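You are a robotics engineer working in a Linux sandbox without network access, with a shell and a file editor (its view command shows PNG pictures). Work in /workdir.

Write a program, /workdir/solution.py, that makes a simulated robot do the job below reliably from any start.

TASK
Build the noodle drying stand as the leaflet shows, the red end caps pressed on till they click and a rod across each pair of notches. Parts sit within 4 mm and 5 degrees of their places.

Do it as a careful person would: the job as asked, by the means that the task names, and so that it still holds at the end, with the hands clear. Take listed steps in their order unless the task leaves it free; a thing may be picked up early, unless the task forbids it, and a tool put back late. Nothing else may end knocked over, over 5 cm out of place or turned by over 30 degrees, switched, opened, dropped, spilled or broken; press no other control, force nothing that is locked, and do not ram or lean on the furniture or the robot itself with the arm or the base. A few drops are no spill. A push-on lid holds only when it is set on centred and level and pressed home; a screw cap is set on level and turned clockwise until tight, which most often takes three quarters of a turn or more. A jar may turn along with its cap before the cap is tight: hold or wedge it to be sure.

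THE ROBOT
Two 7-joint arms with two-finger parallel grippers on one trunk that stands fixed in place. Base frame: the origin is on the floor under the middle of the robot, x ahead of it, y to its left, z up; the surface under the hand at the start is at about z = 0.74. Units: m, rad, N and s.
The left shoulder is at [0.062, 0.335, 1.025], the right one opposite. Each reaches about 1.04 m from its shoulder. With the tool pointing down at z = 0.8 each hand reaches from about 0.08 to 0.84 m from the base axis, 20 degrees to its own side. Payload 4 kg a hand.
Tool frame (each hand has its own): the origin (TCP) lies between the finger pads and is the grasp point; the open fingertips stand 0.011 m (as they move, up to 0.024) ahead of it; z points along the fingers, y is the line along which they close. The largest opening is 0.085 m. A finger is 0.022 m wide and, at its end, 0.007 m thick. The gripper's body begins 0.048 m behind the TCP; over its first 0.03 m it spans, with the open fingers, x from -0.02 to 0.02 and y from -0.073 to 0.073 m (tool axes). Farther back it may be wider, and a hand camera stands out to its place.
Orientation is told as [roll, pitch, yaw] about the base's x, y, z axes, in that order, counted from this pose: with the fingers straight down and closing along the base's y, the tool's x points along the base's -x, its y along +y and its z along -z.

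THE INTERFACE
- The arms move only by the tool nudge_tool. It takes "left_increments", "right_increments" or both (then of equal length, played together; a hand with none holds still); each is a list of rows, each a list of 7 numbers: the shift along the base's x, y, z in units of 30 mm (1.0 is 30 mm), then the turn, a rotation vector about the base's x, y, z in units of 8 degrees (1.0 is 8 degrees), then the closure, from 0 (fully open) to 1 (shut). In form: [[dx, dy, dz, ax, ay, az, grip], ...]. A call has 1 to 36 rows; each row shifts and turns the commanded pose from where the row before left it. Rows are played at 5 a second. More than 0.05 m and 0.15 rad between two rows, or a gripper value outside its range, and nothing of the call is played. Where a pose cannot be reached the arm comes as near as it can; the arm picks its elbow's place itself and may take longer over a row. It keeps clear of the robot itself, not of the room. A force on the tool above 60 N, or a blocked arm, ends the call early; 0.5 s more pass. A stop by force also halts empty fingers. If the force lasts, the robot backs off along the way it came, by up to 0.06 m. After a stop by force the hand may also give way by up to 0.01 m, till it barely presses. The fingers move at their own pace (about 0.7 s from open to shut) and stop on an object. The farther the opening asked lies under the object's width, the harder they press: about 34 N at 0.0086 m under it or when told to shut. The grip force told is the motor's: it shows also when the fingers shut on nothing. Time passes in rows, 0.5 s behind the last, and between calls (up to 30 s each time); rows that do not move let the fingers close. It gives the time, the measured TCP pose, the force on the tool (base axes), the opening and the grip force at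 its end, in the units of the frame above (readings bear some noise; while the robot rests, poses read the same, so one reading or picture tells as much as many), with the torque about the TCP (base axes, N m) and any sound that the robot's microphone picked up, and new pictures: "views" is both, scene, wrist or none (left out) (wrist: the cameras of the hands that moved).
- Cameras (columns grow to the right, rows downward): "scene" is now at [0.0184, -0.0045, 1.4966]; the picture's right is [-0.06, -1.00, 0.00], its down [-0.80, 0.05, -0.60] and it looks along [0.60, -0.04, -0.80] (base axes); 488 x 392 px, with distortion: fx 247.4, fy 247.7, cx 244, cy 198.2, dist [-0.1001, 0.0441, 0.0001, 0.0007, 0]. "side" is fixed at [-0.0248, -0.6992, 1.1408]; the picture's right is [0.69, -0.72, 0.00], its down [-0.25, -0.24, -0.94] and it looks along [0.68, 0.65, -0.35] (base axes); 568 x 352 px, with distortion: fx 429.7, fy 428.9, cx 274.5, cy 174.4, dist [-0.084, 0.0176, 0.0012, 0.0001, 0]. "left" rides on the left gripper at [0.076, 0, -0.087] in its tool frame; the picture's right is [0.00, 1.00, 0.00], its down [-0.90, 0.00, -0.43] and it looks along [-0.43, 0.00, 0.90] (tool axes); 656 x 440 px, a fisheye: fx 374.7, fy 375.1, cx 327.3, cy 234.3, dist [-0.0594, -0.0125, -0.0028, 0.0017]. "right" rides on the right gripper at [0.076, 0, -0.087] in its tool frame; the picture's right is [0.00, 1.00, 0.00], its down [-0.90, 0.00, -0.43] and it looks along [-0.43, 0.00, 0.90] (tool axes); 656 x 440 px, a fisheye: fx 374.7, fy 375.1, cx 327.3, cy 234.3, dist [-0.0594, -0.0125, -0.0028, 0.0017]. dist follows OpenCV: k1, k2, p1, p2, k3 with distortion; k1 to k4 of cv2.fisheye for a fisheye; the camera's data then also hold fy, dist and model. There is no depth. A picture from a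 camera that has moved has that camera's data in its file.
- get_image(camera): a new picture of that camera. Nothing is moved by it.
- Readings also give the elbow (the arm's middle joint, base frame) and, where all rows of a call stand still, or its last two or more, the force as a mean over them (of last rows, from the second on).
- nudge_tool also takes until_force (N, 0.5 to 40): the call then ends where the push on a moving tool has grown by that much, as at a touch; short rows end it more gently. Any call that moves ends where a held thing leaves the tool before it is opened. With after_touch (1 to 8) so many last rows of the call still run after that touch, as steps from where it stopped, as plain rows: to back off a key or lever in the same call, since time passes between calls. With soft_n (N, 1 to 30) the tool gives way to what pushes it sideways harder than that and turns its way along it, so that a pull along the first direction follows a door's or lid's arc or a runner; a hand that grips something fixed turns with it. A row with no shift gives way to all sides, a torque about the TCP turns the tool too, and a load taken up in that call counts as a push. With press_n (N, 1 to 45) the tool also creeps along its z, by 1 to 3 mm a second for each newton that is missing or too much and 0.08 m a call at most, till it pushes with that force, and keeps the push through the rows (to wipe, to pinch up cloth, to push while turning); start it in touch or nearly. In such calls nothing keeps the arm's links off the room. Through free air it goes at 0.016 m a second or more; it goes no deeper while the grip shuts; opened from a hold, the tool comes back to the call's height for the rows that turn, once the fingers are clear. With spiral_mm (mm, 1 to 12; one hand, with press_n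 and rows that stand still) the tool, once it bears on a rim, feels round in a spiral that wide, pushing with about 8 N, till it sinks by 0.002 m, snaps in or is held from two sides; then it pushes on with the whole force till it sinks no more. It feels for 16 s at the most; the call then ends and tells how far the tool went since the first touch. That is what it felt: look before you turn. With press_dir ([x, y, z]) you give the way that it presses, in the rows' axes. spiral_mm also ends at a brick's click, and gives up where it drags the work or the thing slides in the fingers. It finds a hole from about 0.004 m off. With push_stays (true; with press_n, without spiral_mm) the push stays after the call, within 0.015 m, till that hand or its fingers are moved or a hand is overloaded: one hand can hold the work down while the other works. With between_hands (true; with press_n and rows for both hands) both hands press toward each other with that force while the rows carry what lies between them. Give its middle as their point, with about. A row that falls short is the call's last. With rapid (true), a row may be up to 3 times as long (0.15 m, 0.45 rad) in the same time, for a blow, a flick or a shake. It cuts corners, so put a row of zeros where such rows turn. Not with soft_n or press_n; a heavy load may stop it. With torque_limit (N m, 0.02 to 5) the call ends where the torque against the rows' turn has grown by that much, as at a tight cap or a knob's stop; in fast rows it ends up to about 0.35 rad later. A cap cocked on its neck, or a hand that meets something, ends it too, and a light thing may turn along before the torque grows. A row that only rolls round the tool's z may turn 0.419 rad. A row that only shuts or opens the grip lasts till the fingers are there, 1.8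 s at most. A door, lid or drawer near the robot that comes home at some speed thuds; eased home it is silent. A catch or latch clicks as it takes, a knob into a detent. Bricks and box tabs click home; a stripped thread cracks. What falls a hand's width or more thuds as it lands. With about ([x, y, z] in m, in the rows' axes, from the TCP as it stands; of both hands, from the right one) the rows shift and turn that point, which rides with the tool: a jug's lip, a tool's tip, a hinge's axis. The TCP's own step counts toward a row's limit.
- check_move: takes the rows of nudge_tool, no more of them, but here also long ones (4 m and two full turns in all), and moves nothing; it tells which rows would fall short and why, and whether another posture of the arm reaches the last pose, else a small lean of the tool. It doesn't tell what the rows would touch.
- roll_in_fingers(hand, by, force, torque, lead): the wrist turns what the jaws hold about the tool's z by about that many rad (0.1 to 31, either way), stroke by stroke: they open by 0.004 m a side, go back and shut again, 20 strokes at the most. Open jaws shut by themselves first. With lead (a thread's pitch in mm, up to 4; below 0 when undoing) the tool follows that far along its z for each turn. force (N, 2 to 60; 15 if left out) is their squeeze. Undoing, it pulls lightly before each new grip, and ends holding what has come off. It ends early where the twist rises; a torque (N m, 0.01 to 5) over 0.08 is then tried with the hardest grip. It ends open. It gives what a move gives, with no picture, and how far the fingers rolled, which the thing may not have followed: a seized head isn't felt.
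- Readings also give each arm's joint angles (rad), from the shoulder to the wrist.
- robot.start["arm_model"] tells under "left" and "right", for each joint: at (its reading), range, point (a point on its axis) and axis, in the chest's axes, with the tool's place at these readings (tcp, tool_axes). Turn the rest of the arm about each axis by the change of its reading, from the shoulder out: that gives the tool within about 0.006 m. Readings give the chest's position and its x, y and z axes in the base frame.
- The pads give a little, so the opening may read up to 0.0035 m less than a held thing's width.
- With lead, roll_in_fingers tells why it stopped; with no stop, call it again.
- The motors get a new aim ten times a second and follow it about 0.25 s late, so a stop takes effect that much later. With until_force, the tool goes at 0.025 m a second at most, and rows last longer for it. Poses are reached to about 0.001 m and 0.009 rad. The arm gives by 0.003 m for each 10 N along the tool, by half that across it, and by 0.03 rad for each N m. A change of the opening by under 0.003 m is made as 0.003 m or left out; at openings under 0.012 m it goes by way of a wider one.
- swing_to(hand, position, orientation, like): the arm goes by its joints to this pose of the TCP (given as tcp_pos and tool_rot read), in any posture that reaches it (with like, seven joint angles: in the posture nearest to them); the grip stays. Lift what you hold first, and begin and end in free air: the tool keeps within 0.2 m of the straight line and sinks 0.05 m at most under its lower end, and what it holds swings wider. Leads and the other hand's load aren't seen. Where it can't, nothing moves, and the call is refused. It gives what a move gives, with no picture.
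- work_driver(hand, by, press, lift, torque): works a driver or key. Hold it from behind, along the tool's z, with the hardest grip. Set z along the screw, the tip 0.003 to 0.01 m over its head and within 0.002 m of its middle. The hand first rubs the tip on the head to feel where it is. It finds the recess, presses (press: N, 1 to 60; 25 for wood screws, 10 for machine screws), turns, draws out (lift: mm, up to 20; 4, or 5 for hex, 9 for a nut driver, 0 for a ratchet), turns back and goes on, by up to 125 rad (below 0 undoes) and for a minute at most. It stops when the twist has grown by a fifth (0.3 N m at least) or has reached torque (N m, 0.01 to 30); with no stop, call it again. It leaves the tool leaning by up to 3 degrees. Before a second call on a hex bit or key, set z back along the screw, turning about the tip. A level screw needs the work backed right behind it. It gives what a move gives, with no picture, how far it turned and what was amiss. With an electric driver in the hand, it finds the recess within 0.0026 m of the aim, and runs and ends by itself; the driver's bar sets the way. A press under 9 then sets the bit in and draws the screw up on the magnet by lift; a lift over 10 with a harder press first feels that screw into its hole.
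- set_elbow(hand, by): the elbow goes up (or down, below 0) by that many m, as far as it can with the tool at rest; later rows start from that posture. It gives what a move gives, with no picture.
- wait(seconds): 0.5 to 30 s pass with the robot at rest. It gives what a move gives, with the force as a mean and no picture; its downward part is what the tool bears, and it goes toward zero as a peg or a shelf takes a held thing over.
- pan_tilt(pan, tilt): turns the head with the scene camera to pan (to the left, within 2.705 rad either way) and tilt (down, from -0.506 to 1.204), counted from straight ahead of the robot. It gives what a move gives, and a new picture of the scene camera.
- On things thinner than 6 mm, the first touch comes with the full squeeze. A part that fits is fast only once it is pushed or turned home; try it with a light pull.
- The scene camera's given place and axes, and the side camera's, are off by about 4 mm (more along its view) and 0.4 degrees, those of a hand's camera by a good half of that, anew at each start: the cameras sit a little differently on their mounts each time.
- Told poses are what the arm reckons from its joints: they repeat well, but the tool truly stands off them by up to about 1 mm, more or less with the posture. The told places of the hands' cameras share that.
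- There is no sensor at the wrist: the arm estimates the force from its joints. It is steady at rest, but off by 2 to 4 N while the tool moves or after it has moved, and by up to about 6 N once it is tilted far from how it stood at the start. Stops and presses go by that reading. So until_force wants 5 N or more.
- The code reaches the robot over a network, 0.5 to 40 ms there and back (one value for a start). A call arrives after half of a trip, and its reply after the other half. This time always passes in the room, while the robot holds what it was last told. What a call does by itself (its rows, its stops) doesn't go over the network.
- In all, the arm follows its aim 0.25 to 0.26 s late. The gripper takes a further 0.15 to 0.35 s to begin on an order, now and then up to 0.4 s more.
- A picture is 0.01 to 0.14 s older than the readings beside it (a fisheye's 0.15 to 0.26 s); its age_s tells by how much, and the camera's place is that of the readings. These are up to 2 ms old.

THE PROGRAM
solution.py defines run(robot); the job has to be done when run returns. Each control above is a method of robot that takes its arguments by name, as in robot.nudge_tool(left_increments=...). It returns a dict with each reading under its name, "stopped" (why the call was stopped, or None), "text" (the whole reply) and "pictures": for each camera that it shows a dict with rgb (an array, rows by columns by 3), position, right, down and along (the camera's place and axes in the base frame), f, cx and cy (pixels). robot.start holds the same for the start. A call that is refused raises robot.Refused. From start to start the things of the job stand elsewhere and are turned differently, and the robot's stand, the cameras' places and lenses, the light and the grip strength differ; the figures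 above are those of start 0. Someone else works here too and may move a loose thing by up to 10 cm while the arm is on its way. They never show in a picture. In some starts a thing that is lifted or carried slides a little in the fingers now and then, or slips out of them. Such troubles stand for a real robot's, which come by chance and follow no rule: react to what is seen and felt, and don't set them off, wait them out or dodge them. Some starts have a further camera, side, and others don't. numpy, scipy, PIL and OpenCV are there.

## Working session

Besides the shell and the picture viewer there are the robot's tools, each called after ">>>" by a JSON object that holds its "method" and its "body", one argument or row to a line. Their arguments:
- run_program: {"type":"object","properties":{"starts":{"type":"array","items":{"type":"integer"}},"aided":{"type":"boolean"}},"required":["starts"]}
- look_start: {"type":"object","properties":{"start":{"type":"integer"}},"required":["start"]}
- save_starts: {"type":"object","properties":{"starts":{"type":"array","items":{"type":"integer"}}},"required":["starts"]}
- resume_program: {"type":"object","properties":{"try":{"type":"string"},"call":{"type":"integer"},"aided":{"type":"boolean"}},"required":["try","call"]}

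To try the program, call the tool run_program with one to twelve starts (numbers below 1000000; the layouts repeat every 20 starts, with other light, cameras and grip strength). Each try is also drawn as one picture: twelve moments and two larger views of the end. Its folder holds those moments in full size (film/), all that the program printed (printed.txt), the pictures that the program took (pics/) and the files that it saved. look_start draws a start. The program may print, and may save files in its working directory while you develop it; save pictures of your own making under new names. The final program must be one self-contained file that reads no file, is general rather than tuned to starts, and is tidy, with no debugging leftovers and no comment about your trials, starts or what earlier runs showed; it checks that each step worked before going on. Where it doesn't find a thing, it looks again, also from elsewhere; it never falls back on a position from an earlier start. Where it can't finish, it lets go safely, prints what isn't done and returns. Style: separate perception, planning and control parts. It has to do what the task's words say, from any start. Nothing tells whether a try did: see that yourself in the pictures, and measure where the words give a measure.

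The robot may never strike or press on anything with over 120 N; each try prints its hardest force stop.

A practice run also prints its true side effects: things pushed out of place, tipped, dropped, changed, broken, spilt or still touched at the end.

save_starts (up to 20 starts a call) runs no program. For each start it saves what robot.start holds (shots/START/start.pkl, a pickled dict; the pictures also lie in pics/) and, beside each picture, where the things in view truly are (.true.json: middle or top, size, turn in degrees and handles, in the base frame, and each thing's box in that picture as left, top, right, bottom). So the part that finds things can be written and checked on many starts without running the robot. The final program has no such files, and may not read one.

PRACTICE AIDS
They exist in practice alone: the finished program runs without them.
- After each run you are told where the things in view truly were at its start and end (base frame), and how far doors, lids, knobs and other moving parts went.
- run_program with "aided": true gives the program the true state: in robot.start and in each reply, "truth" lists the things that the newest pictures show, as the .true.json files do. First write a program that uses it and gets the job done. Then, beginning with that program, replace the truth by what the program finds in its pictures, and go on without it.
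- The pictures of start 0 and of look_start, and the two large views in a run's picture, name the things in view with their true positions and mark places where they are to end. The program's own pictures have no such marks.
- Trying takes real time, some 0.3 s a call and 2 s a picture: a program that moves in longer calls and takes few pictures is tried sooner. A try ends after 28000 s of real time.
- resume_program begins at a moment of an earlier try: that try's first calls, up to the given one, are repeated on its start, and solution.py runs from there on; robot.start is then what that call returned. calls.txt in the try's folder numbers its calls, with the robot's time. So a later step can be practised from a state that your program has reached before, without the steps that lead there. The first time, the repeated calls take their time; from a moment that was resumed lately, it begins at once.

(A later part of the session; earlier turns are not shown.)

```bash
cd /workdir; sed -n 1,470p src/2_perception.py
```

```text
# =============================================================================
# Perception: cameras, fitting the shapes' edges to pictures, finding things
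# =============================================================================

EDGE_CONTRAST = 0.030       # least change of colour per pixel, over the brightness, at an edge
DARK_FRINGE = 0.0003        # the width of a cap's border that is too dark to show red
GOOD_FIT, SURE_FIT = 0.6, 0.75      # shares of a body's visible edges that the pictures show

# How far a fitted pose may stray from the expected one: shifts, then turns.
LYING_FLAT = np.array([0.01, 0.01, 0.0004, 0.003, 0.003, 0.1])          # about the room's axes
LYING_ANYHOW = np.array([0.01, 0.01, 0.01, 0.1, 0.1, 0.1])
UNDISTURBED = np.array([0.004, 0.004, 0.0006, 0.006, 0.006, 0.03])
SEATED = np.array([0.003, 0.003, 0.0015, 0.01, 0.01, 0.02])
AS_GRASPED = np.array([0.002, 0.0015, 0.0002, 0.004, 0.008, 0.004])     # about the tool's axes
SLID = np.array([0.004, 0.0015, 0.004, 0.004, 0.05, 0.004])
HELD_OUT = np.array([0.003, 0.003, 0.001, 0.015, 0.015, 0.02])
MOUNT_ERROR = np.array([0.002, 0.002, 0.003, 0.004, 0.004, 0.004])
ARM_ERROR = np.array([0.0004, 0.0004, 0.0004, 0.001, 0.001, 0.001])
TABLE_ERROR, TABLE_AS_TOLD = 0.01, 0.0003       # the latter once the table is seen to be about as high as told
SEAT_TOLERANCE = {"post": (0.004, 0.06), "rail": (0.004, 0.04), "cap": (0.005, 0.1), "rod": (0.003, 0.06)}

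CAP_LEVELS = (0, 0.03, 0.015, 0.175)    # heights over the table on which caps are looked for
CLUTTER_HEIGHT = 0.06
MATERIAL = {"post": "tan", "rail": "brown", "cap": "red", "rod": "pale"}
BARREL = {"post": POST_LENGTH - PIN_LENGTH, "rail": RAIL_LENGTH, "rod": ROD_LENGTH}     # lengths of even thickness


class View:
    """A picture with its camera. A hand's picture also has that hand's pose and opening."""

    def __init__(self, picture, tool=None, opening=0.0):
        u, _, vt = np.linalg.svd(np.column_stack([picture[k] for k in ("right", "down", "along")]))
        self.told = self.pose = Pose(picture["position"], u @ vt)
        self.focal = np.array([picture["f"], picture.get("fy", picture["f"])])
        self.centre = np.array([picture["cx"], picture["cy"]])
        self.dist = np.r_[picture.get("dist", []), np.zeros(5)]
        self.fisheye = picture.get("model") == "fisheye"
        self.rgb = cv2.GaussianBlur(np.asarray(picture["rgb"], np.float32), (0, 0), 0.6)
        self.tool, self.opening = tool, opening
        self.materials = {}

    def remount(self, error):
        """Correct the camera's told pose by a shift and a turn about its own axes."""
        self.pose = self.told @ Pose(error[:3], turn(error[3:6]))
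        for stale in ("unblocked", "segments"):
            self.__dict__.pop(stale, None)
        return self

    def project(self, points):
        q, k = self.pose.unmap(points), self.dist
        x, y, z = q[..., 0], q[..., 1], q[..., 2]
        if self.fisheye:
            r = np.hypot(x, y) + 1e-12
            t = np.minimum(np.arctan2(r, z), 1.3)
            scale = t * np.polyval([k[3], k[2], k[1], k[0], 1], t * t) / r
            u, v = x * scale, y * scale
        else:
            x, y = x / np.maximum(z, 1e-3), y / np.maximum(z, 1e-3)
            r2 = x * x + y * y
            scale = np.polyval([k[4], k[1], k[0], 1], r2)
            u = x * scale + 2 * k[2] * x * y + k[3] * (r2 + 2 * x * x)
            v = y * scale + 2 * k[3] * x * y + k[2] * (r2 + 2 * y * y)
        return np.stack([u, v], -1) * self.focal + self.centre

    def in_frame(self, pixels, border=3):
        size = np.array(self.rgb.shape[1::-1])
        return ((pixels > border) & (pixels < size - 1 - border)).all(-1)

    def sample(self, pixels, image=None):
        """The picture's values at a two-dimensional array of pixel places."""
        pixels = np.clip(pixels, -9999, 9999).astype(np.float32)
        return cv2.remap(self.rgb if image is None else image, pixels[..., 0], pixels[..., 1],
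                         cv2.INTER_LINEAR, borderMode=cv2.BORDER_REPLICATE)

    def hidden(self, points, solids, margin):
        """Which of the points lie behind one of the solids."""
        hidden = np.zeros(len(points), bool)
        if len(points) and len(solids):
            rays = unit(points - self.pose.p)
            centres = np.array([solid.pose.p for solid in solids]) - self.pose.p
            radii = np.linalg.norm([solid.half for solid in solids], axis=1) + margin
            misses = (centres ** 2).sum(1) - (rays @ centres.T).max(0) ** 2
            for solid in itertools.compress(solids, misses < radii ** 2):
                hidden |= solid.hides(self.pose.p, points, margin)
        return hidden

    def redness(self):
        """A picture in which a cap's outline shows but its shading does not."""
        red, green = self.rgb[..., 0], self.rgb[..., 1]
        return np.dstack([200 * np.clip((red - green) / (red + green + 20), 0, 0.5), np.full_like(red, 100)])

    def gradient(self):
        """The relative change of the brightness per pixel, to the right and downward."""
        return np.dstack(np.gradient(np.log(cv2.GaussianBlur(self.rgb.mean(-1), (0, 0), 0.8) + 20))[::-1])

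    def clear_of(self, solids, margin):
        """One where none of the solids, grown by a margin in pixels, is in the picture, else zero."""
        mask = np.ones(self.rgb.shape[:2], np.float32)
        for solid in solids:
            skin = solid.skin(0.01)
            skin = skin[self.pose.unmap(skin)[:, 2] > 0.03]
            if len(skin) > 2:
                cv2.fillConvexPoly(mask, cv2.convexHull(self.project(skin).astype(np.int32)), 0)
        return cv2.erode(mask, np.ones((2 * margin + 1,) * 2, np.uint8))

    def unblocked(self):
        """One where the hand's own fingers are not in the picture, else zero."""
        fingers = finger_solids(millimetres(self.opening)) if self.tool else ()
        return self.clear_of([solid.placed(self.tool) for solid, _ in fingers], 4)

    def segments(self):
        """The picture's straight edges, each as the rays through its two ends."""
        u, v = np.meshgrid(np.arange(-480, 481), np.arange(-330, 331))
        flat = self.sample(self.project(self.pose.map(np.dstack([u, v, np.full(u.shape, self.focal[0])]))))
        grey = np.clip(110 * np.log((flat[..., 1:].mean(-1) + 30) / 30), 0, 255).astype(np.uint8)
        lines = cv2.createLineSegmentDetector(cv2.LSD_REFINE_STD, quant=1.0).detect(grey)[0]
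        ends = (np.zeros(0) if lines is None else lines).reshape(-1, 2, 2) - (480, 330)
        rays = unit(np.dstack([ends, np.full((len(ends), 2), self.focal[0])])) @ self.pose.R.T
        return rays[np.linalg.norm(rays[:, 0] - rays[:, 1], axis=1) > 0.04]

    def between_fingers(self, points):
        return self.tool is not None and np.abs(self.tool.unmap(points)[:, 1]) < self.opening / 2 + 0.0015

    def shows(self, pixels):
        free = self.sample(pixels.reshape(-1, pixels.shape[-2], 2), self.unblocked) > 0.99
        return self.in_frame(pixels) & free.reshape(pixels.shape[:-1])


# ---- the edges of the shapes: rows of (point, direction, whether it marks an end) ----

def line_edge(a, b, step=0.006, end=False):
    a, b = np.array(a, float), np.array(b, float)
    count = max(int(np.linalg.norm(b - a) / step), 1)
    points = a + np.outer((np.arange(count) + 0.5) / count, b - a)
    return np.c_[points, np.tile(unit(b - a), (count, 1)), np.full(count, end)]


def ring_edge(pose, radius, count=20, end=True):
    angles = np.linspace(0, 2 * np.pi, count, endpoint=False)
    spokes = np.c_[np.cos(angles), np.sin(angles), 0 * angles]
    return np.c_[pose.map(radius * spokes), np.cross(UP, spokes) @ pose.R.T, np.full(count, end)]


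def loop_edge(corners, step, end=False):
    return np.vstack([line_edge(a, b, step, end) for a, b in zip(corners, np.roll(corners, -1, 0))])


def flank_edges(radius, z0, z1, eye, step=0.006):
    """The two lines along which a cylinder turns away from the eye."""
    middle = np.arctan2(eye[1], eye[0])
    spread = np.arccos(min(radius / np.hypot(eye[0], eye[1]), 1))
    flanks = [radius * heading(middle + s * spread) for s in (1, -1)]
    return np.vstack([line_edge(f + z0 * UP, f + z1 * UP, step) for f in flanks])


@functools.lru_cache(None)
def cap_surface():
    """Points on a cap's rim and on its rounded end."""
    radius, bends = CAP_RADIUS - DARK_FRINGE, np.linspace(0, np.pi / 2, 6)
    rings = zip(np.r_[-CAP_LENGTH / 2, CAP_LENGTH / 2 - CAP_ROUNDING * (1 - np.sin(bends))],
                np.r_[radius, radius - CAP_ROUNDING * (1 - np.cos(bends))])
    return np.vstack([ring_edge(Pose(z * UP), r, 48)[:, :3] for z, r in rings])


def cap_outline(eye, count=40):
    """Evenly spaced points on a cap's outline as seen from the eye. Every other one counts as an end."""
    sight = Pose(eye, axes_along(-eye))
    seen = sight.unmap(cap_surface())
    flat = seen[:, :2] / seen[:, 2:]
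    hull = cv2.convexHull(flat.astype(np.float32), returnPoints=False)[:, 0]
    hull = np.r_[hull, hull[0]]
    way = np.r_[0, np.cumsum(np.linalg.norm(np.diff(flat[hull], axis=0), axis=1))]
    marks = np.linspace(0, way[-1], count, endpoint=False)
    outline = np.column_stack([np.interp(marks, way, values) for values in np.c_[cap_surface(), flat][hull].T])
    directions = unit(np.roll(outline[:, 3:], -1, 0) - np.roll(outline[:, 3:], 1, 0)) @ sight.R.T[:2]
    return np.c_[outline[:, :3], directions, np.arange(count) % 2]


SQUARE = np.array([(1, 1), (1, -1), (-1, -1), (-1, 1)])


@functools.lru_cache(None)
def fixed_edges(kind):
    if kind == "base":
        top = np.c_[SQUARE, np.ones(4)] * BASE_SIZE / 2
        holes = [ring_edge(Pose((x * HOLE_X, y * HOLE_Y, top[0, 2])), HOLE_RADIUS) for x, y in SQUARE]
        return np.vstack([loop_edge(top, 0.008), *holes])
    if kind == "leaflet":
        sheet = np.c_[np.zeros(4), SQUARE * (LEAFLET_WIDTH / 2, LEAFLET_HEIGHT / 2) + (0, LEAFLET_HEIGHT / 2)]
        return loop_edge(sheet @ turn(LEAFLET_LEAN * Y).T, 0.01)
    if kind == "rail":
        h, w, l = RAIL_HEIGHT / 2, RAIL_WIDTH / 2, RAIL_LENGTH / 2
        edges = [line_edge((-h, s * w, -l), (-h, s * w, l)) for s in (1, -1)]
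        edges += [line_edge((h, s * w, a), (h, s * w, b)) for s in (1, -1) for a, b in rail_teeth()]
        edges += [line_edge((h, -w, z), (h, w, z), end=True) for z in rail_teeth().ravel()[1:-1]]
        for s in (1, -1):
            edges.append(loop_edge(np.c_[SQUARE * (h, w), np.full(4, s * l)], 0.004, True))
            edges += [ring_edge(Pose((x, 0, s * HOLE_Y), axes_along(X)), 0.0055, 12) for x in (h, -h)]
        return np.vstack(edges)
    rings = {
        "post": [(-POST_LENGTH / 2, POST_RADIUS), (SHOULDER, POST_RADIUS), (POST_LENGTH / 2, PIN_TIP_RADIUS)],
        "rod": [(z, ROD_RADIUS) for z in both(ROD_LENGTH)],
    }
    return np.vstack([ring_edge(Pose(z * UP), radius) for z, radius in rings[kind]])


def edges_from(eye, piece):
    """A piece's fixed edges and its flanks as seen from the eye, in the room's frame."""
    eye = piece.pose.unmap(eye)
    edges = [cap_outline(eye) if piece.kind == "cap" else fixed_edges(piece.kind)]
    if piece.kind in ("post", "rod"):
        for solid in SOLIDS[piece.kind]:
            z0, z1 = solid.pose.p[2] - solid.half[2], solid.pose.p[2] + solid.half[2]
            edges.append(flank_edges(solid.half[0], z0 + 0.002, z1 - 0.003, eye, min(0.006, (z1 - z0) / 10)))
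    edges = np.vstack(edges)
    edges = np.c_[piece.pose.map(edges[:, :3]), edges[:, 3:6] @ piece.pose.R.T, edges[:, 6]]
    return edges[edges[:, 2] > RACK_TOP] if piece.kind == "post" and is_upright(piece) else edges


def visible_edges(view, body, others):
    """The body's edge points that the view can see, with their directions and end marks."""
    edges = np.vstack([edges_from(view.pose.p, piece) for piece in body.pieces()])
    edges = edges[np.abs((unit(edges[:, :3] - view.pose.p) * edges[:, 3:6]).sum(1)) < 0.9 + (edges[:, 6] == 0)]
    pixels = view.project(edges[:, :3])
    edges = edges[view.shows(pixels) | view.in_frame(pixels) & view.between_fingers(edges[:, :3])]
    if body.kind != "cap":
        edges = edges[~view.hidden(edges[:, :3], body.solids(), -0.0004)]
    edges = edges[~view.hidden(edges[:, :3], others, 0.0008)]
    return edges[:, :3], edges[:, 3:6], edges[:, 6] > 0


def edge_normals(view, points, directions):
    return unit(view.project(points + 0.001 * directions) - view.project(points))[:, ::-1] * (1, -1)


def edge_profiles(view, image, points, directions, offsets):
    """Each edge point's normal in the picture, and the image's change and level along that normal."""
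    pixels, normals = view.project(points), edge_normals(view, points, directions)
    along = normals[:, ::-1] * (1, -1)
    steps = np.r_[offsets[0] - 1, offsets[0] - 0.5, offsets, offsets[-1] + 0.5, offsets[-1] + 1]
    places = pixels[:, None] + steps[:, None] * normals[:, None]
    colours = sum(view.sample(places + a * along[:, None], image) for a in (-1.5, 0, 1.5)) / 3
    change = np.linalg.norm(colours[:, 4:] - colours[:, :-4], axis=2) / 2
    return normals, change, np.linalg.norm(colours[:, 2:-2], axis=2) + 40


class Matches:
    """For each visible edge point of a body, the picture's edge within reach (pixels) of it."""

    def __init__(self, view, body, others, reach):
        self.view = view
        self.points, directions, self.ends = visible_edges(view, body, others)
        self.found = np.zeros(len(self.points), bool)
        self.offsets = np.zeros(len(self.points))
        self.normals = np.zeros((len(self.points), 2))
        if not len(self.points):
            return
        steps = np.arange(-reach - 0.5, reach + 0.6, 0.5)
        image = view.redness if body.kind == "cap" else view.rgb
        self.normals, change, level = edge_profiles(view, image, self.points, directions, steps)
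        before, here, after = change[:, :-2], change[:, 1:-1], change[:, 2:]
        contrast = here / level[:, 1:-1]
        peaks = (here >= before) & (here > after) & (contrast > EDGE_CONTRAST)
        merit = peaks * np.sqrt(contrast) * np.exp(-(steps[1:-1] / reach) ** 2)
        best = np.arange(len(merit)), merit.argmax(1)
        curve = np.minimum(before[best] + after[best] - 2 * here[best], -1e-6)
        self.found = peaks[best]
        self.offsets = (steps[1:-1][best[1]] + 0.25 * (before[best] - after[best]) / curve) * self.found

    def hits(self):
        """Which points have their edge close by, once the whole picture is shifted to suit them."""
        normals = self.normals * self.found[:, None]
        shift = robust_step(normals, self.offsets, np.zeros(2), np.full(2, 0.7), 3.0)
        slack = 0.0005 * self.view.focal[0] / np.linalg.norm(self.points - self.view.pose.p, axis=1)
        return self.found & (np.abs(self.offsets - normals @ shift) < np.maximum(slack, 1.2))

    def slopes(self, frame):
        """How the offsets shrink as the body shifts along, and turns about, the frame's axes."""
        pixels = self.view.project(self.points)
        push = np.column_stack([((self.view.project(self.points + 1e-4 * a) - pixels) * self.normals).sum(1)
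                                for a in np.eye(3)]) * self.found[:, None] / 1e-4
        return np.c_[push @ frame.R, np.cross(self.points - frame.p, push) @ frame.R]


def robust_step(slopes, offsets, so_far, leeway, reach):
    """The step that best removes the offsets, heedless of stray ones, with so_far + step in the leeway."""
    step = np.zeros(len(leeway))
    for softness in (reach, reach / 2, reach / 3, reach / 3):
        weighted = slopes.T / (1 + ((offsets - slopes @ step) / softness) ** 2) ** 2
        step = np.linalg.solve(weighted @ slopes + np.diag(leeway ** -2.0),
                               weighted @ offsets - so_far / leeway ** 2)
    return step


class Fit:
    """A body at its fitted pose, and how well the pictures bear that out."""

    def __init__(self, body, views, others):
        self.body, self.pose = body, body.pose
        matches = [Matches(view, body, others, 3.0) for view in views]
        hits = np.concatenate([m.hits() for m in matches])
        ends = np.concatenate([m.ends for m in matches])
        self.count = len(hits)
        self.sides = hits[~ends].sum() / ((~ends).sum() + 1)
        self.ends = (hits[ends].sum() + 1.5) / (ends.sum() + 3)
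        self.support = 0.6 * self.sides + 0.4 * self.ends

    @property
    def good(self):
        return self.support > GOOD_FIT and self.sides > 0.52 and self.ends > 0.4


def fit_body(body, views, others=(), leeway=UNDISTURBED, axes=np.eye(3), reaches=(6, 4, 2, 2)):
    """Shift and turn a body, within the leeway about the given axes, till its edges match."""
    def moved(x):
        return Pose(body.pose.p + axes @ x[:3], turn(axes @ x[3:]) @ body.pose.R)

    x = np.zeros(6)
    for reach in reaches:
        start = moved(x)
        matches = [Matches(view, body.at(start), others, reach) for view in views]
        slopes = np.vstack([m.slopes(Pose(start.p, axes)) for m in matches])
        x = x + robust_step(slopes, np.concatenate([m.offsets for m in matches]), x, leeway, reach)
    return Fit(body.at(moved(x)), views, others)


def most_convincing(fits):
    """The fit that explains the most edges and claims the fewest that are not there. The first is favoured."""
    return max(fits, key=lambda fit: (fit.support - 0.5 + 0.03 * (fit is fits[0])) * fit.count, default=None)


def scan(body, views, others):
    """A long body, moved to where its edges are strongest: each end across and up, then all of it along."""
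    def pairs(reach):
        return np.array(list(itertools.product(np.linspace(-reach, reach, 13), repeat=2)))

    across = unit(np.cross(body.pose.axis, UP))
    slides = np.repeat(np.linspace(-0.04, 0.04, 41)[:, None], 2, axis=1)
    length = LENGTH[body.kind]
    for way, shifts in ((across, pairs(0.012)), (body.pose.axis, slides), (UP, pairs(0.015)), (across, pairs(0.006))):
        score = -50 * np.abs(shifts).sum(1)
        for view in views:
            points, directions, _ = visible_edges(view, body, others)
            if len(points):
                along = body.pose.unmap(points)[:, 2] / length
                places = points + (shifts @ [0.5 - along, 0.5 + along])[..., None] * way
                slopes = view.sample(view.project(places), view.gradient) * edge_normals(view, points, directions)
                score += ramp(np.abs(slopes.sum(-1)), 0.01, 0.06).sum(1)
        tail, head = shifts[score.argmax()]
        body = body.at(Pose(body.pose.p + (tail + head) / 2 * way,
                            axes_along(length * body.pose.axis + (head - tail) * way, body.pose.R[:, 0])))
    return body


# ---- coarse finding, on maps of level planes ----

class Plan:
    """A square grid on the table, about a centre."""

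    def __init__(self, centre, radius, step):
        self.step, self.size = step, 2 * int(radius / step) + 1
        self.centre = np.array([centre[0], centre[1], 0])

    def points(self, z, angle=0.0):
        """The grid at a height, turned by the angle: rows run along that heading."""
        ticks = (np.arange(self.size) - self.size // 2) * self.step
        return (self.centre + z * UP + ticks[None, :, None] * heading(angle)
                + ticks[:, None, None] * heading(angle + np.pi / 2))

    def turned(self, image, angle):
        """A map made on the unturned grid, as on the grid turned by the angle."""
        warp = cv2.getRotationMatrix2D((self.size // 2, self.size // 2), np.degrees(angle), 1)
        return cv2.warpAffine(image, warp, (self.size, self.size))

    def place(self, row, column, z, angle=0.0):
        u, v = (column - self.size // 2) * self.step, (row - self.size // 2) * self.step
        return self.centre + z * UP + u * heading(angle) + v * heading(angle + np.pi / 2)

    def mean(self, image, length, width):
        return cv2.blur(image, tuple(2 * int(d / self.step / 2) + 1 for d in (length, width)))

    def peaks(self, score, spacing, least, most):
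        """(score, row, column) of the highest separate peaks."""
        tops = score >= cv2.dilate(score, np.ones((2 * int(spacing / self.step) + 1,) * 2, np.uint8))
        rows, columns = np.nonzero(tops & (score > least))
        return sorted(zip(score[rows, columns], rows, columns), reverse=True)[:most]


def ramp(value, low, high):
    return np.clip((value - low) / (high - low), 0, 1).astype(np.float32)


def colour_map(view, points):
    """The view's colours at a grid of points, and where it shows them."""
    pixels = view.project(points)
    return view.sample(pixels), view.shows(pixels)


def table_colour(views, base):
    """The table's colour, as the views' camera sees it to both sides of the base."""
    grid = Plan(base.p, 0.3, 0.005).points(base.p[2] - BASE_SIZE[2] / 2)
    outside = np.abs(base.unmap(grid)[..., :2]) - BASE_SIZE[:2] / 2
    beside = (outside[..., 0] < 0) & (outside[..., 1] > 0.02)
    maps = [colour_map(view, grid) for view in views]
    colours = np.vstack([colours[shown & beside] for colours, shown in maps])
    low, high = np.percentile(colours[:, 0], (20, 50))
    return np.median(colours[(colours[:, 0] >= low) & (colours[:, 0] <= high)], axis=0)


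def materials(rgb, table):
    """How much each pixel looks like each material, by its colour against the table's."""
    bright, green, blue = np.moveaxis(np.log((rgb + 4) / (table + 4)), -1, 0)
    red, blue = bright - green, blue - green
    wood = np.maximum(ramp(bright, -0.1, 0.1) * ramp(-blue, 0.07, 0.14), ramp(bright, 0.6, 0.7) * (blue < 0))
    coloured = ramp(np.hypot(red, blue), 0.25, 0.3) * ramp(np.maximum(bright, green), 0.1, 0.3)
    pale = ramp(bright, 0.4, 0.6) * ramp(-red, 0.0, 0.03) * ramp(-blue, 0.01, 0.05)
    slopes = np.linalg.norm([np.gradient(c) for c in np.moveaxis(np.log(rgb + 30), -1, 0)], axis=(0, 1))
    return {
        "edge": ramp(cv2.dilate(slopes, np.ones((3, 3))), 0.02, 0.12),
        "pale": pale,
        "tan": wood * (1 - pale) * (red < 0.35),
        "brown": wood * ramp(red, 0.05, 0.1) * (red < 0.35),
        "red": ramp(red, 0.35, 0.55) * ramp(-blue, -0.45, -0.3) * ramp(bright, -1.0, -0.7),
        "white": ramp(green, 0.5, 0.7) * ramp(blue - red, 0.1, 0.2),
        "thing": np.maximum(wood, coloured),
    }


def share(views, points, material, blockers=()):
    """For a grid of points, the share of the views showing them that see the material there."""
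    pixels = [view.project(points) for view in views]
    shown = np.array([view.shows(p) for view, p in zip(views, pixels)])
    seen = shown * np.array([view.sample(p, view.materials[material]) for view, p in zip(views, pixels)])
    if blockers:
        where = seen.sum(0) > 1
        shown[:, where] &= ~np.array([view.hidden(points[where], blockers, 0) for view in views])
    return ((shown * seen).sum(0) / np.maximum(shown.sum(0), 2)).astype(np.float32)


def shading_slopes(views, points):
    """On a grid of points, the views' mean change of brightness from row to row and column to column."""
    total = count = 0
    for view in views:
        colours, shown = colour_map(view, points)
        slopes = np.dstack(np.gradient(np.log(colours.sum(-1) + 30)))
        total, count = total + shown[..., None] * slopes, count + shown[..., None]
    return (total / np.maximum(count, 2)).astype(np.float32)


def find_base(view):
    """The base's rough pose: the oblong of its size that is warmest in colour against its border."""
    plan = Plan((0.52, 0), 0.6, 0.004)
    top = NOMINAL_TABLE + BASE_SIZE[2]
    colours, shown = colour_map(view, plan.points(top))
    warmth = (colours[..., 0] - colours[..., 2]) * shown
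    candidates = []
    for angle in np.radians(np.arange(-90, 90, 3)):
        image = plan.turned(warmth, angle)
        score = 2 * plan.mean(image, *BASE_SIZE[:2]) - plan.mean(image, *BASE_SIZE[:2] + 0.04)
        row, column = np.unravel_index(score.argmax(), score.shape)
        place = plan.place(row, column, top - BASE_SIZE[2] / 2, angle)
        candidates.append((score.max(), Pose(place, turn(angle * UP))))
    return max(candidates, key=lambda c: c[0])[1]
```

```bash
cd /workdir; sed -n 471,900p src/2_perception.py
```

```text
def find_leaflet(views, base):
    """The leaflet behind the base, from the line along which its white foot meets the table."""
    plan, table = Plan(base.p, 0.5, 0.004), base.p[2] - BASE_SIZE[2] / 2
    white = share(views, plan.points(table), "white")
    ahead = np.arctan2(base.R[1, 0], base.R[0, 0])
    candidates = []
    for angle in ahead + np.radians(np.arange(-20, 21)):
        strips = plan.mean(plan.turned(white, angle), 0.008, LEAFLET_WIDTH)
        score = np.roll(strips, -2, 1) - np.roll(strips, 2, 1)
        row, column = np.unravel_index(score.argmax(), score.shape)
        candidates.append((score.max(), Pose(plan.place(row, column, table, angle), turn(angle * UP))))
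    strength, pose = max(candidates, key=lambda c: c[0])
    if strength < 0.3:
        return None
    return fit_body(Body("leaflet", pose), views, (), LYING_FLAT, reaches=(10, 6, 4, 2)).body


def guess_standing_posts(views, plan, table):
    """Where a post may stand: at every height, brown between two edges as far apart as its own."""
    feet = plan.points(table)
    likely = share(views, feet + 0.14 * UP, "brown") > 0.2
    feet = feet[likely][:30000, None]
    total = count = 0
    for view, z in itertools.product(views if len(feet) else (), np.linspace(0.04, 0.14, 5)):
        aside = POST_RADIUS * unit(np.cross(UP, feet - view.pose.p))
        pixels = [view.project(feet + z * UP + s * aside) for s in (0, 1, -1)]
        flanks = np.minimum(*(view.sample(p, view.materials["edge"]) for p in pixels[1:]))
        shown = view.shows(pixels[0])
        total, count = total + shown * flanks * view.sample(pixels[0], view.materials["brown"]), count + shown
    score = np.zeros(likely.shape, np.float32)
    score.flat[np.flatnonzero(likely)[:30000]] = total / np.maximum(count, 10)
    for _, row, column in plan.peaks(score, 0.02, 0.08, 8):
        yield Pose(plan.place(row, column, table + POST_LENGTH / 2))


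def guess_level_rails(views, plan, level):
    """Where a rail may lie on a level: between two straight edges as long and as far apart as its own."""
    z, shift = level + RAIL_HEIGHT / 2, int(round(RAIL_WIDTH / 2 / plan.step))
    slopes, colour = shading_slopes(views, plan.points(level + RAIL_HEIGHT)), share(views, plan.points(z), "brown")
    best, best_angle = np.zeros((2, plan.size, plan.size), np.float32)
    for angle in np.radians(np.arange(0, 180, 2)):
        across = plan.turned(slopes[..., 0] * np.cos(angle) - slopes[..., 1] * np.sin(angle), angle)
        edges = np.abs(plan.mean(across, RAIL_LENGTH, 0.004))
        inside = ramp(plan.mean(plan.turned(colour, angle), RAIL_LENGTH, 0.006), 0.3, 1)
        score = plan.turned(inside * np.minimum(np.roll(edges, shift, 0), np.roll(edges, -shift, 0)), -angle)
        best_angle[score > best] = angle
        best = np.maximum(best, score)
    peaks = plan.peaks(best, 0.008, 0.008, 200)
    poses = [Pose(plan.place(row, column, z), axes_along(heading(best_angle[row, column]))) for _, row, column in peaks]
    return distinct(poses, 0.015)[:8]


def distinct(poses, spacing):
    """Of the poses of long parts, those that do not repeat the line of an earlier one."""
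    kept = []
    for pose in poses:
        stretch = pose.map(np.outer(both(0.1), UP))
        if all(np.abs(other.unmap(stretch) * (1, 1, 0.05)).max() > spacing for other in kept):
            kept.append(pose)
    return kept


def guess_caps(views, plan, table, blockers):
    """Groups of poses at which a cap may be, the likeliest first: one group for each red spot."""
    for z in table + CAP_RADIUS + np.array(CAP_LEVELS):
        red = share(views, plan.points(z), "red", blockers)
        score = plan.mean(red, 0.018, 0.018) - plan.mean(red, 0.06, 0.06)
        for _, row, column in plan.peaks(score, 0.014, 0.2, 8):
            place = plan.place(row, column, z)
            yield [Pose(place)] + [Pose(place, axes_along(heading(a))) for a in np.arange(6) * np.pi / 6]


class Flanks:
    """The straight edges in some views that may bound a long part of a kind, and bound no known one.

    Each has its view, its eye, its two rays, and the plane (normal, offset) in which the part's axis then lies.
    """

    def __init__(self, kind, views, known):
        tips = [piece.pose.map(np.outer(both(LENGTH[kind]), UP))
                for body in known for piece in body.pieces() if piece.kind == kind]
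        rows = []
        for i, view in enumerate(views):
            rays = np.vstack([view.segments, view.segments[:, ::-1]])
            normals = unit(np.cross(rays[:, 0], rays[:, 1]))
            along = np.linspace(0.1, 0.9, 5)[:, None]
            inside = view.project(view.pose.p + rays[:, :1] * along + rays[:, 1:] * (1 - along)
                                  + 0.009 * normals[:, None])
            colour = (view.sample(inside, view.materials[MATERIAL[kind]]) * view.shows(inside)).mean(1)
            steep = np.abs(normals[:, 2])
            radii = THICKNESS[kind] / 2 * (0.95 * (steep + np.sqrt(1 - steep ** 2)) if kind == "rail" else steep ** 0)
            keep = colour > 0.4
            for ends in tips:
                keep &= np.abs((ends - view.pose.p) @ normals.T - radii).max(0) > 0.0025
            rows += [(i, view.pose.p, *row) for row in zip(rays[keep], normals[keep], radii[keep])]
        self.views, self.eyes, self.rays, self.normals, self.radii = map(np.array, zip(*rows, (0, UP, (X, X), UP, 0)))
        self.offsets = (self.normals * self.eyes).sum(1) + self.radii

    def crossings(self, seed):
        """For each flank, the two ends of the stretch of axis that it has in common with the seed flank."""
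        start = self.eyes[seed] + self.radii[seed] * self.normals[seed]
        depths = (self.offsets - self.normals @ start)[:, None] / (self.normals @ self.rays[seed].T + 1e-9)
        return start + depths[..., None] * self.rays[seed]

    def spans(self, chosen, middles, axes):
        """From where to where the chosen flanks run along each line (or along their own one)."""
        rays, away = self.rays[chosen], (self.eyes[chosen] - middles)[..., None, :]
        slant = (rays * axes[..., None, :]).sum(-1)
        return ((away * axes[..., None, :]).sum(-1) - slant * (away * rays).sum(-1)) / (1 - slant ** 2 + 1e-9)


def trace_stick(kind, flanks, seed, table):
    """The line that most flanks bear out along with the seed flank: (score, pose of the barrel, those flanks)."""
    length, ends = BARREL[kind], flanks.crossings(seed)
    middles, axes = ends.mean(1), unit(ends[:, 1] - ends[:, 0])
    spans = flanks.spans(slice(None), middles, axes)
    near = np.flatnonzero((np.abs(ends[..., 2] - table - 0.11) < 0.11).all(1) & (np.abs(spans) < length).all(1)
                          & (np.linalg.norm(ends[:, 1] - ends[:, 0], axis=1) < length + 0.01)
                          & (flanks.views != flanks.views[seed]))
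    if not len(near):
        return 0, None, near
    middles, axes = middles[near, None], axes[near, None]
    near = np.r_[near, np.flatnonzero((flanks.views == flanks.views[seed])
                                      & (np.abs(flanks.normals @ flanks.normals[seed]) > 0.98))]
    spans = flanks.spans(near, middles, axes)
    misses = ((flanks.normals[near] * middles).sum(-1) - flanks.offsets[near])[..., None] \
        + spans * (flanks.normals[near] * axes).sum(-1)[..., None]
    agree = (np.abs(misses).max(-1) < THICKNESS[kind] / 8) & (np.abs(spans) < length).all(-1)
    lengths, sides = np.ptp(spans, axis=-1) * agree, spans[..., 0] < spans[..., 1]
    best = np.sqrt(((lengths * sides).sum(1) + 0.01) * ((lengths * ~sides).sum(1) + 0.01)).argmax()
    ticks = np.arange(-length, length, 0.004)
    cover = np.zeros((flanks.views.max() + 1, 2, len(ticks)))
    for flank, span, side in itertools.compress(zip(near, np.sort(spans[best]), sides[best]), agree[best]):
        cover[flanks.views[flank], int(side), (ticks > span[0]) & (ticks < span[1])] = 1
    profile = (cover.min(1) + 0.25 * cover.max(1)).sum(0)
    window = np.convolve(profile, np.ones(int(length / 0.004)) / (length / 0.004), "same")
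    middle = ticks[window > 0.98 * window.max()].mean() if window.any() else 0
    return window.max(), Pose(middles[best, 0] + middle * axes[best, 0], axes_along(axes[best, 0])), near[agree[best]]


def trace_sticks(kind, views, table, known):
    """Where the barrel of a long part may be, however it lies or leans: the likeliest first."""
    flanks = Flanks(kind, views, known)
    angles = np.linalg.norm(flanks.rays[:, 0] - flanks.rays[:, 1], axis=1)
    traces, spent = [], angles < 0.1
    for seed in np.argsort(-angles):
        if not spent[seed]:
            traces.append(trace_stick(kind, flanks, seed, table))
            spent[traces[-1][2]] |= traces[-1][0] > 0.4 * len(views)
    traces.sort(key=lambda trace: -trace[0])
    return distinct([pose for score, pose, _ in traces if score > 0.5 + 0.02 * len(views)], 0.004)


def guesses(kind, views, plan, table, known):
    """Groups of poses at which a part may be, the likeliest first: one group for each place.

    The known bodies, the stand first, may grow in number meanwhile.
    """
    if kind == "cap":
        yield from guess_caps(views, plan, table, solids_of(known))
        return
    if kind == "post":
        yield from ([pose] for pose in guess_standing_posts(views, plan, table))
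    turns = {"rod": [0 * X], "post": [0 * X, np.pi * X], "rail": np.outer(np.arange(4), np.pi / 2 * UP)}[kind]
    ways = [Pose().spun(way) @ Pose((LENGTH[kind] - BARREL[kind]) / 2 * UP) for way in turns]
    for level in (table, table + BASE_SIZE[2]) if kind == "rail" else ():
        yield from ([pose @ way for way in ways] for pose in guess_level_rails(views, plan, level))
    count = None
    while count != len(known):
        count = len(known)
        for pose in trace_sticks(kind, views, table, known):
            standing = kind == "post" and abs(pose.axis[2]) > 0.99
            yield [Pose((*pose.p[:2], table + POST_LENGTH / 2))] if standing else [pose @ way for way in ways]
    yield from ([known[0].pose @ seat] for seat in SEATS[kind])


def spine(body):
    return body.pose.map(np.outer(np.linspace(-0.4, 0.4, 9) * LENGTH[body.kind], UP))


def is_upright(part):
    return abs(part.pose.axis[2]) > 0.85


def overlap(part, other):
    return np.percentile(other.distance(spine(part)), 30) < THICKNESS[part.kind] / 2 - 0.003


def has_its_colour(body, views, blockers):
    return share(views, spine(body)[None], MATERIAL[body.kind], blockers).mean() > 0.35


def settle(part, views, others, table):
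    """A found part, put straight where it very nearly stands or lies flat, and a cap the right way round."""
    kind, pose = part.kind, part.pose
    leeway = {"cap": 0.7, "post": 0.04}.get(kind, 0.03)
    upright = np.hypot(*pose.axis[:2]) < leeway
    if not upright and abs(pose.axis[2]) > 1.03 * leeway:
        return part
    axis = unit(pose.axis * ((0, 0, 1) if upright else (1, 1, 0)))
    ways = [axes_along(axis) @ turn(quarter * np.pi / 2 * UP) for quarter in range(4)]
    axes = max(ways, key=lambda R: R[:, 0] @ pose.R[:, 0])
    if kind == "rail" and axes[:, 0] @ pose.R[:, 0] < 0.97:
        return part
    half = np.ptp(part_points(kind) @ axes[2]) / 2
    heights = table + half + np.array([0, BASE_SIZE[2]])
    z = next((z for z in heights if abs(z - pose.p[2]) < (0.01 if kind == "cap" else 0.004)), pose.p[2])
    ways = [Pose((*pose.p[:2], z), axes).spun(flip * X) for flip in (0, np.pi)[:1 + (kind == "cap")]]
    parts = [fit_body(part.at(way), views, others, LYING_FLAT * (1, 1, 0.1, 0.01, 0.01, 2)).body for way in ways]
    return max(parts, key=lambda cap: hollowness(cap, views, others)) if kind == "cap" else parts[0]


def hollowness(cap, views, others):
    """How much the end that should be open looks it: below zero if plain, zero if not in sight."""
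    face = cap.pose @ Pose(-CAP_LENGTH / 2 * UP)
    rings = np.array([ring_edge(face, radius, 12)[:, :3] for radius in (0.0025, 0.0075)])
    ratios = []
    for view in views:
        colours, shown = colour_map(view, rings)
        if unit(face.p - view.pose.p) @ face.axis > 0.25 and shown.all() and not view.hidden(rings[0], others, 0).any():
            ratios.append(np.divide(*colours[..., 0].mean(1)))
    return 0.8 - np.median(ratios) if ratios else 0.0


def could_be_there(part, table, known):
    """Whether a part is not in the table, in a known body or behind the leaflet."""
    for body in known:
        inside = body.pose.unmap(part.pose.p)
        behind = inside[0] > inside[2] * np.tan(LEAFLET_LEAN) - 0.005 and abs(inside[1]) < LEAFLET_WIDTH / 2
        if overlap(part, body) or body.kind == "leaflet" and behind:
            return False
    return spine(part)[2:-2, 2].min() > table + THICKNESS[part.kind] / 2 - 0.005


def examine(trials, views, table, known):
    """The best fit that starts from one of some trial bodies at one place, or None if there is no good one."""
    kind, solids = trials[0].kind, solids_of(known)
    if not could_be_there(trials[0], table - 0.01, known) or not has_its_colour(trials[0], views, solids):
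        return None
    views = [view for view in views if view.shows(view.project(spine(trials[0])[None])).mean() > 0.3]
    if len(views) < 2:
        return None
    fits = [fit_body(trial, views, solids, LYING_ANYHOW) for trial in trials]
    if kind == "rail" or kind != "cap" and not is_upright(trials[0]) and max(fit.sides for fit in fits) > 0.45:
        fits += [fit_body(scan(trial, views, solids), views, solids, LYING_ANYHOW) for trial in trials]
    fit = most_convincing([fit for fit in fits if could_be_there(fit.body, table, known)])
    return fit if fit and fit.good and has_its_colour(fit.body, views, solids) else None


def find_parts(kind, wanted, views, plan, table, known, suspicion):
    """Up to so many parts of a kind, other than the known bodies, and whether all of them are sure.

    Doubtful ones count only if no sure ones do. suspicion(part) tells what speaks against a part.
    """
    bodies, doubtful = list(known), []

    def take(fit):
        if len(bodies) < len(known) + wanted and could_be_there(fit.body, table, bodies):
            bodies.append(settle(fit.body, views, solids_of(bodies), table))

    for poses in guesses(kind, views, plan, table, bodies) if wanted else ():
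        fit = examine([Body(kind, pose) for pose in poses], views, table, bodies)
        if fit:
            merit = fit.support - 0.1 * suspicion(fit.body)
            if merit > SURE_FIT - 0.1 * is_upright(fit.body):
                take(fit)
            else:
                doubtful.append((merit, fit))
        if len(bodies) == len(known) + wanted:
            break
    sure = len(bodies) == len(known) + wanted
    for _, fit in sorted(doubtful, key=lambda pair: -pair[0]):
        take(fit)
    return bodies[len(known):], sure


def find_clutter(views, plan, table, known):
    """Points in the low things on the table: those at which the views see a thing that is no known body."""
    grids = [plan.points(table + z) for z in np.arange(0.004, CLUTTER_HEIGHT, 0.007)]
    seen, shown = np.zeros((2, len(grids), plan.size, plan.size))
    for view in views:
        clear = view.clear_of(solids_of(known), 3) * view.unblocked
        image = np.dstack([clear * view.materials["thing"], 0.85 * clear + 0.15 * view.unblocked])
        for i, pixels in enumerate(map(view.project, grids)):
            values = view.sample(pixels, image) * view.in_frame(pixels)[..., None]
            seen[i], shown[i] = seen[i] + values[..., 0], shown[i] + values[..., 1]
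    filled = (seen > 0.85 * np.maximum(shown, 2.2)).astype(np.uint8)
    return np.vstack([grid[cv2.morphologyEx(layer, cv2.MORPH_OPEN, np.ones((2, 2), np.uint8)) > 0]
                      for grid, layer in zip(grids, filled)])


def calibrate(views, base):
    """The mounting error of the views' camera and the base's pose, from views of the base.

    Besides these, each view gets a small error of its own, for the arm's posture.
    """
    loose = LYING_FLAT + [0.01, 0.01, 0.005, 0, 0, 0]
    leeway = np.r_[MOUNT_ERROR, 0.02, 0.02, TABLE_ERROR, 1e-5, 1e-5, 0.1, np.tile(ARM_ERROR, len(views))]
    x = np.zeros(len(leeway))
    for view in views:
        view.remount(x[:6])
    fits = [fit_body(Body("base", base), [view], (), loose, reaches=(12, 8, 6, 4, 2)) for view in views]
    used = [(view, fit.pose) for view, fit in zip(views, fits) if fit.sides > 0.8 and fit.count > 60]
    if len(used) < 5:
        return None
    views, poses = zip(*used)
    base = Pose((*base.p[:2], NOMINAL_TABLE + BASE_SIZE[2] / 2), base.R)
    for attempt in range(4):
        if attempt == 2 and abs(x[8]) < 0.005:
            leeway[8] = TABLE_AS_TOLD
        common = Pose(base.p + x[6:9], turn(x[9:12]) @ base.R)
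        slopes, offsets = [], []
        for i, (view, pose) in enumerate(zip(views, poses)):
            m, mine = Matches(view, Body("base", pose), (), 2.0), slice(12 + 6 * i, 18 + 6 * i)
            rows = np.zeros((len(m.points), len(x)))
            rows[:, :6], rows[:, 6:12] = -m.slopes(view.pose), m.slopes(Pose(common.p))
            rows[:, mine] = m.slopes(Pose(view.tool.p))
            lead = np.r_[pose.p - common.p, turn_vector(pose.R @ common.R.T)]
            slopes.append(rows)
            offsets.append(m.offsets + rows[:, 6:12] @ lead - rows[:, mine] @ x[mine])
        x = x + robust_step(np.vstack(slopes), np.concatenate(offsets), x, leeway, 20.0)
        common = Pose(base.p + x[6:9], turn(x[9:12]) @ base.R)
        poses = [fit_body(Body("base", common), [view.remount(x[:6])], reaches=(4, 2)).pose for view in views]
    return x[:6], common


def fit_load(load, view):
    """The held part's fit in the room's frame. It may have slid or swung between the pads."""
    def fit(poses, leeway):
        bodies = [load.at(view.tool @ pose) for pose in poses]
        return most_convincing([fit_body(body, [view], (), leeway, view.tool.R, (8, 6, 4, 2)) for body in bodies])

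    best, slid = fit([load.pose], AS_GRASPED), fit([load.pose], SLID)
    if not best.good:
        steps, grip = (0, 0.007, -0.007, 0.014, -0.014), 0.012 * UP
        slid = fit([Pose(grip + (x, 0, z), turn(swing * Y)) @ load.pose.shifted(-grip)
                    for x, z, swing in itertools.product(steps, steps, (0, 0.12, -0.12, 0.25, -0.25))], SLID)
    return slid if slid.support > best.support + 0.08 else best


def misfit(part, wanted):
    """How far and by what angle a part is off the wanted one."""
    along = part.pose.axis @ wanted.pose.axis
    angle = np.arccos(np.clip(abs(along) if part.kind in ("rail", "rod") else along, -1, 1))
    return np.array([np.linalg.norm(part.pose.p - wanted.pose.p), angle])


class Bench:
    """What is known of the table and of the things on it."""

    def __init__(self, base):
        self.table = base.p[2] - BASE_SIZE[2] / 2
        self.stand, self.leaflet, self.loose = Body("base", base), None, []
        self.clutter = np.zeros((0, 3))
        self.fixtures, self.area = cKDTree(self.clutter), None
        self.phantoms = []          # parts that a close look did not find where they were thought to be

    def bodies(self, but=None):
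        return [body for body in [self.stand, self.leaflet, *self.loose] if body and body is not but]

    def is_in_the_way(self, part):
        """Whether a loose part lies on the base or right beside it."""
        return (np.abs(self.stand.pose.unmap(spine(part))[:, :2]) < BASE_SIZE[:2] / 2 + 0.01).all(1).any()

    def floor_under(self, part):
        on_base = (np.abs(self.stand.pose.unmap(part.pose.p)[:2]) < BASE_SIZE[:2] / 2).all()
        return self.table + BASE_SIZE[2] * on_base

    def lacking(self, kind):
        """How many parts of a kind are neither in the stand nor found."""
        return (len(SEATS[kind]) - sum(seat[0] == kind for seat in self.stand.filled)
                - sum(part.kind == kind for part in self.loose))

    def suspicion(self, part):
        """How many signs there are that a part has been taken for something else."""
        signs = sum(overlap(part, other) for other in self.phantoms if other.kind == part.kind)
        return signs + (np.mean(self.fixtures.query(spine(part))[0] < 0.005) > 0.7)

    def refit_stand(self, views, others=(), search=False):
        """Bring the stand's pose up to date, and tell whether it was seen."""
        others = [*others, *solids_of(self.bodies(self.stand))]
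        fit = fit_body(self.stand, views, others)
        for view in views if search else ():
            if fit.sides < 0.6:
                rough = find_base(view)
                rough = max((rough, rough.spun(np.pi * UP)), key=lambda pose: pose.R[:, 0] @ self.stand.pose.R[:, 0])
                fit = fit_body(self.stand.at(Pose([*rough.p[:2], self.stand.pose.p[2]], rough.R)), views, (),
                               LYING_FLAT, reaches=(12, 8, 6, 4, 2))
        if fit.sides >= 0.6:
            self.stand = fit.body
        return fit.sides >= 0.6

    def check_seat(self, seat, views):
        """Mark a seat as filled or empty where the pictures show it clearly, and tell whether it is filled."""
        wanted, rest = self.stand.seated(seat), self.stand.without(seat)
        fit = fit_body(wanted, views, rest.solids(), SEATED)
        trust = 1.4 if seat in self.stand.filled and len(views) > 1 else 1
        in_place = (misfit(fit.body, wanted) / trust < SEAT_TOLERANCE[seat[0]]).all()
        if fit.good and in_place:
            self.stand = self.stand.including(seat)
        elif fit.good or fit.count > 20 and (fit.sides < 0.4 or seat[0] == "rod" and fit.ends < 0.3):
            self.stand = rest
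        return seat in self.stand.filled

    def survey(self, views):
        """Find everything anew, and tell whether all parts were found for sure."""
        self.loose, all_sure = [], True
        if not self.refit_stand(views, search=True):
            return False
        for seat in ORDER:
            self.check_seat(seat, views)
        self.leaflet = find_leaflet(views, self.stand.pose) or self.leaflet
        plan = Plan(self.stand.pose.p + 0.05 * Y, 0.55, 0.002)
        for kind in ("rail", "rod", "cap", "post"):
            parts, sure = find_parts(kind, self.lacking(kind), views, plan, self.table, self.bodies(), self.suspicion)
            self.loose, all_sure = self.loose + parts, all_sure and sure
        self.clutter = find_clutter(views, Plan(plan.centre, 0.6, 0.004), self.table, self.bodies())
        return all_sure

    def note_layout(self):
        """Remember what is no part of the kit, and where there is table for sure: amid the kit as it was laid out."""
        self.fixtures = cKDTree(self.clutter)
        points = [part.pose.map(part_points(part.kind))[::7, :2] for part in [self.stand, *self.loose]]
        if self.leaflet:
            points.append(self.leaflet.pose.map(np.outer(both(LEAFLET_WIDTH), Y))[:, :2])
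        self.area = Delaunay(np.vstack(points))
```

```bash
cd /workdir/runs; ls | tail -12; grep -n "snap" 018_start404/full.txt | cut -c1-220; echo; grep -n "snap" 018_start409/full.txt | cut -c1-220; echo; grep -n -B12 -A8 "c319 " 018_start404/full.txt | cut -c1-200 | head -60
```

```text
017_start300
017_start302
017_start304
017_start306
017_start309
017_start311
017_start313
017_start317
018_start401
018_start404
018_start409
018_start412
255: 600.7 c319     right 2 [0.6022, 0.0781, 0.9446] F [-0.3, 0.2, -0.8] w 0.0347  ['heard: snap']
306: 720.9 c378     right 8 [0.4844, 0.0893, 0.9609] F [-1.2, 1.7, 27.6] w 0.0  ['heard: snap']
325: 757.5 c401     right 8 [0.5933, -0.1604, 0.9611] F [-1.8, 1.4, 27.1] w 0.0  ['heard: snap']
343: 788.8 c424     right 8 [0.4732, -0.1541, 0.9611] F [-1.3, -0.1, 16.1] w 0.0  ['heard: snap']

383:1091.0 c477     right 3 [0.594, 0.0756, 0.9644] F [-0.3, 0.7, 4.0] w 0.0  ['heard: snap']
401:1124.7 c500     right 8 [0.4749, 0.0765, 0.9628] F [0.4, -0.5, 15.0] w 0.0  ['heard: snap']
449:1221.2 c558     right 8 [0.5979, -0.1658, 0.9624] F [-0.6, 0.6, 28.2] w 0.0  ['heard: snap']
467:1257.8 c581     right 8 [0.4755, -0.1675, 0.9621] F [-0.1, 0.3, 16.2] w 0.0  ['heard: snap']

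243- 575.9 c307   choose 4.8s 1.5
244- 575.9 c307 PICK right cap [0.446, -0.263, 0.751] [0.0, -0.0, 1.0] at [0.446, -0.267, 0.767] lean [0.25, 0.0] yaw -1.6 out [0.0, -0.0, 0.05] q [0.8, 0.6, 0.3, 1.3, -0.2, 1.3, 1.0]
245- 584.3 c309   look 92 pick cap right
246- 584.3 c309   grasp cap 0.86 0.85 n40 [1.6, 0.4, 0.2] rot 0.1 terr [1.8, -0.5, 0.1] tilt 0
247- 588.0 c311     right 11 [0.4476, -0.2664, 0.7681] F [1.1, 1.5, 1.6] w 0.0353  
248- 590.4 c313     right 3 [0.4474, -0.2667, 0.7763] F [1.2, 0.4, -3.5] w 0.0217  
249- 595.6 c316   look 93 hover cap0 right
250- 595.6 c316   load 0.81 0.80 n40 [0.5, 0.8, -0.0] rot 0.0 terr [1.1, -0.1, 0.7] tilt 1 0.0s
251- 595.6 c316   refit_stand base 0.96 0.80 n229 [0.2, -0.9, -0.5] rot 0.2 terr [0.5, -1.7, -1.0] tilt 0
252- 595.6 c316   lined up at [0.602, 0.077, 0.942] lean [0.25, -0.01] yaw -1.6
253- 598.9 c318     right 9 [0.6022, 0.0781, 0.9445] F [0.2, -0.5, 5.5] w 0.0217  
254- 598.9 c318   lower True off [0.0, 0.8, 2.7]
255: 600.7 c319     right 2 [0.6022, 0.0781, 0.9446] F [-0.3, 0.2, -0.8] w 0.0347  ['heard: snap']
256- 602.7 c322   look 94 done right
257- 602.7 c322   refit_stand base 0.89 0.75 n255 [-0.2, 0.8, -0.1] rot 0.1 terr [0.3, -0.9, -1.1] tilt 0
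258- 602.7 c322   check_seat cap 0.93 0.90 n25 [0.1, -1.6, 0.4] rot 0.0 terr [1.3, -1.5, -2.7] tilt 0
259- 602.7 c322   choose 3.8s 4
260- 602.7 c322 PICK right cap [0.614, -0.263, 0.751] [0.0, 0.0, 1.0] at [0.614, -0.263, 0.772] lean [-0.0, -0.0] yaw 1.0 out [-0.0, 0.0, 0.05] q [0.7, 0.9, 0.3, 0.7, -0.4, 1.4, 1.1]
261- 617.7 c325   look 95 pick cap right
262- 617.7 c325   grasp cap 0.95 0.93 n40 [-0.7, 0.9, 0.3] rot 0.1 terr [0.3, 0.5, 0.2] tilt 0
263- 621.4 c327     right 11 [0.6126, -0.2617, 0.7722] F [-2.0, 1.0, 2.2] w 0.0347  
```

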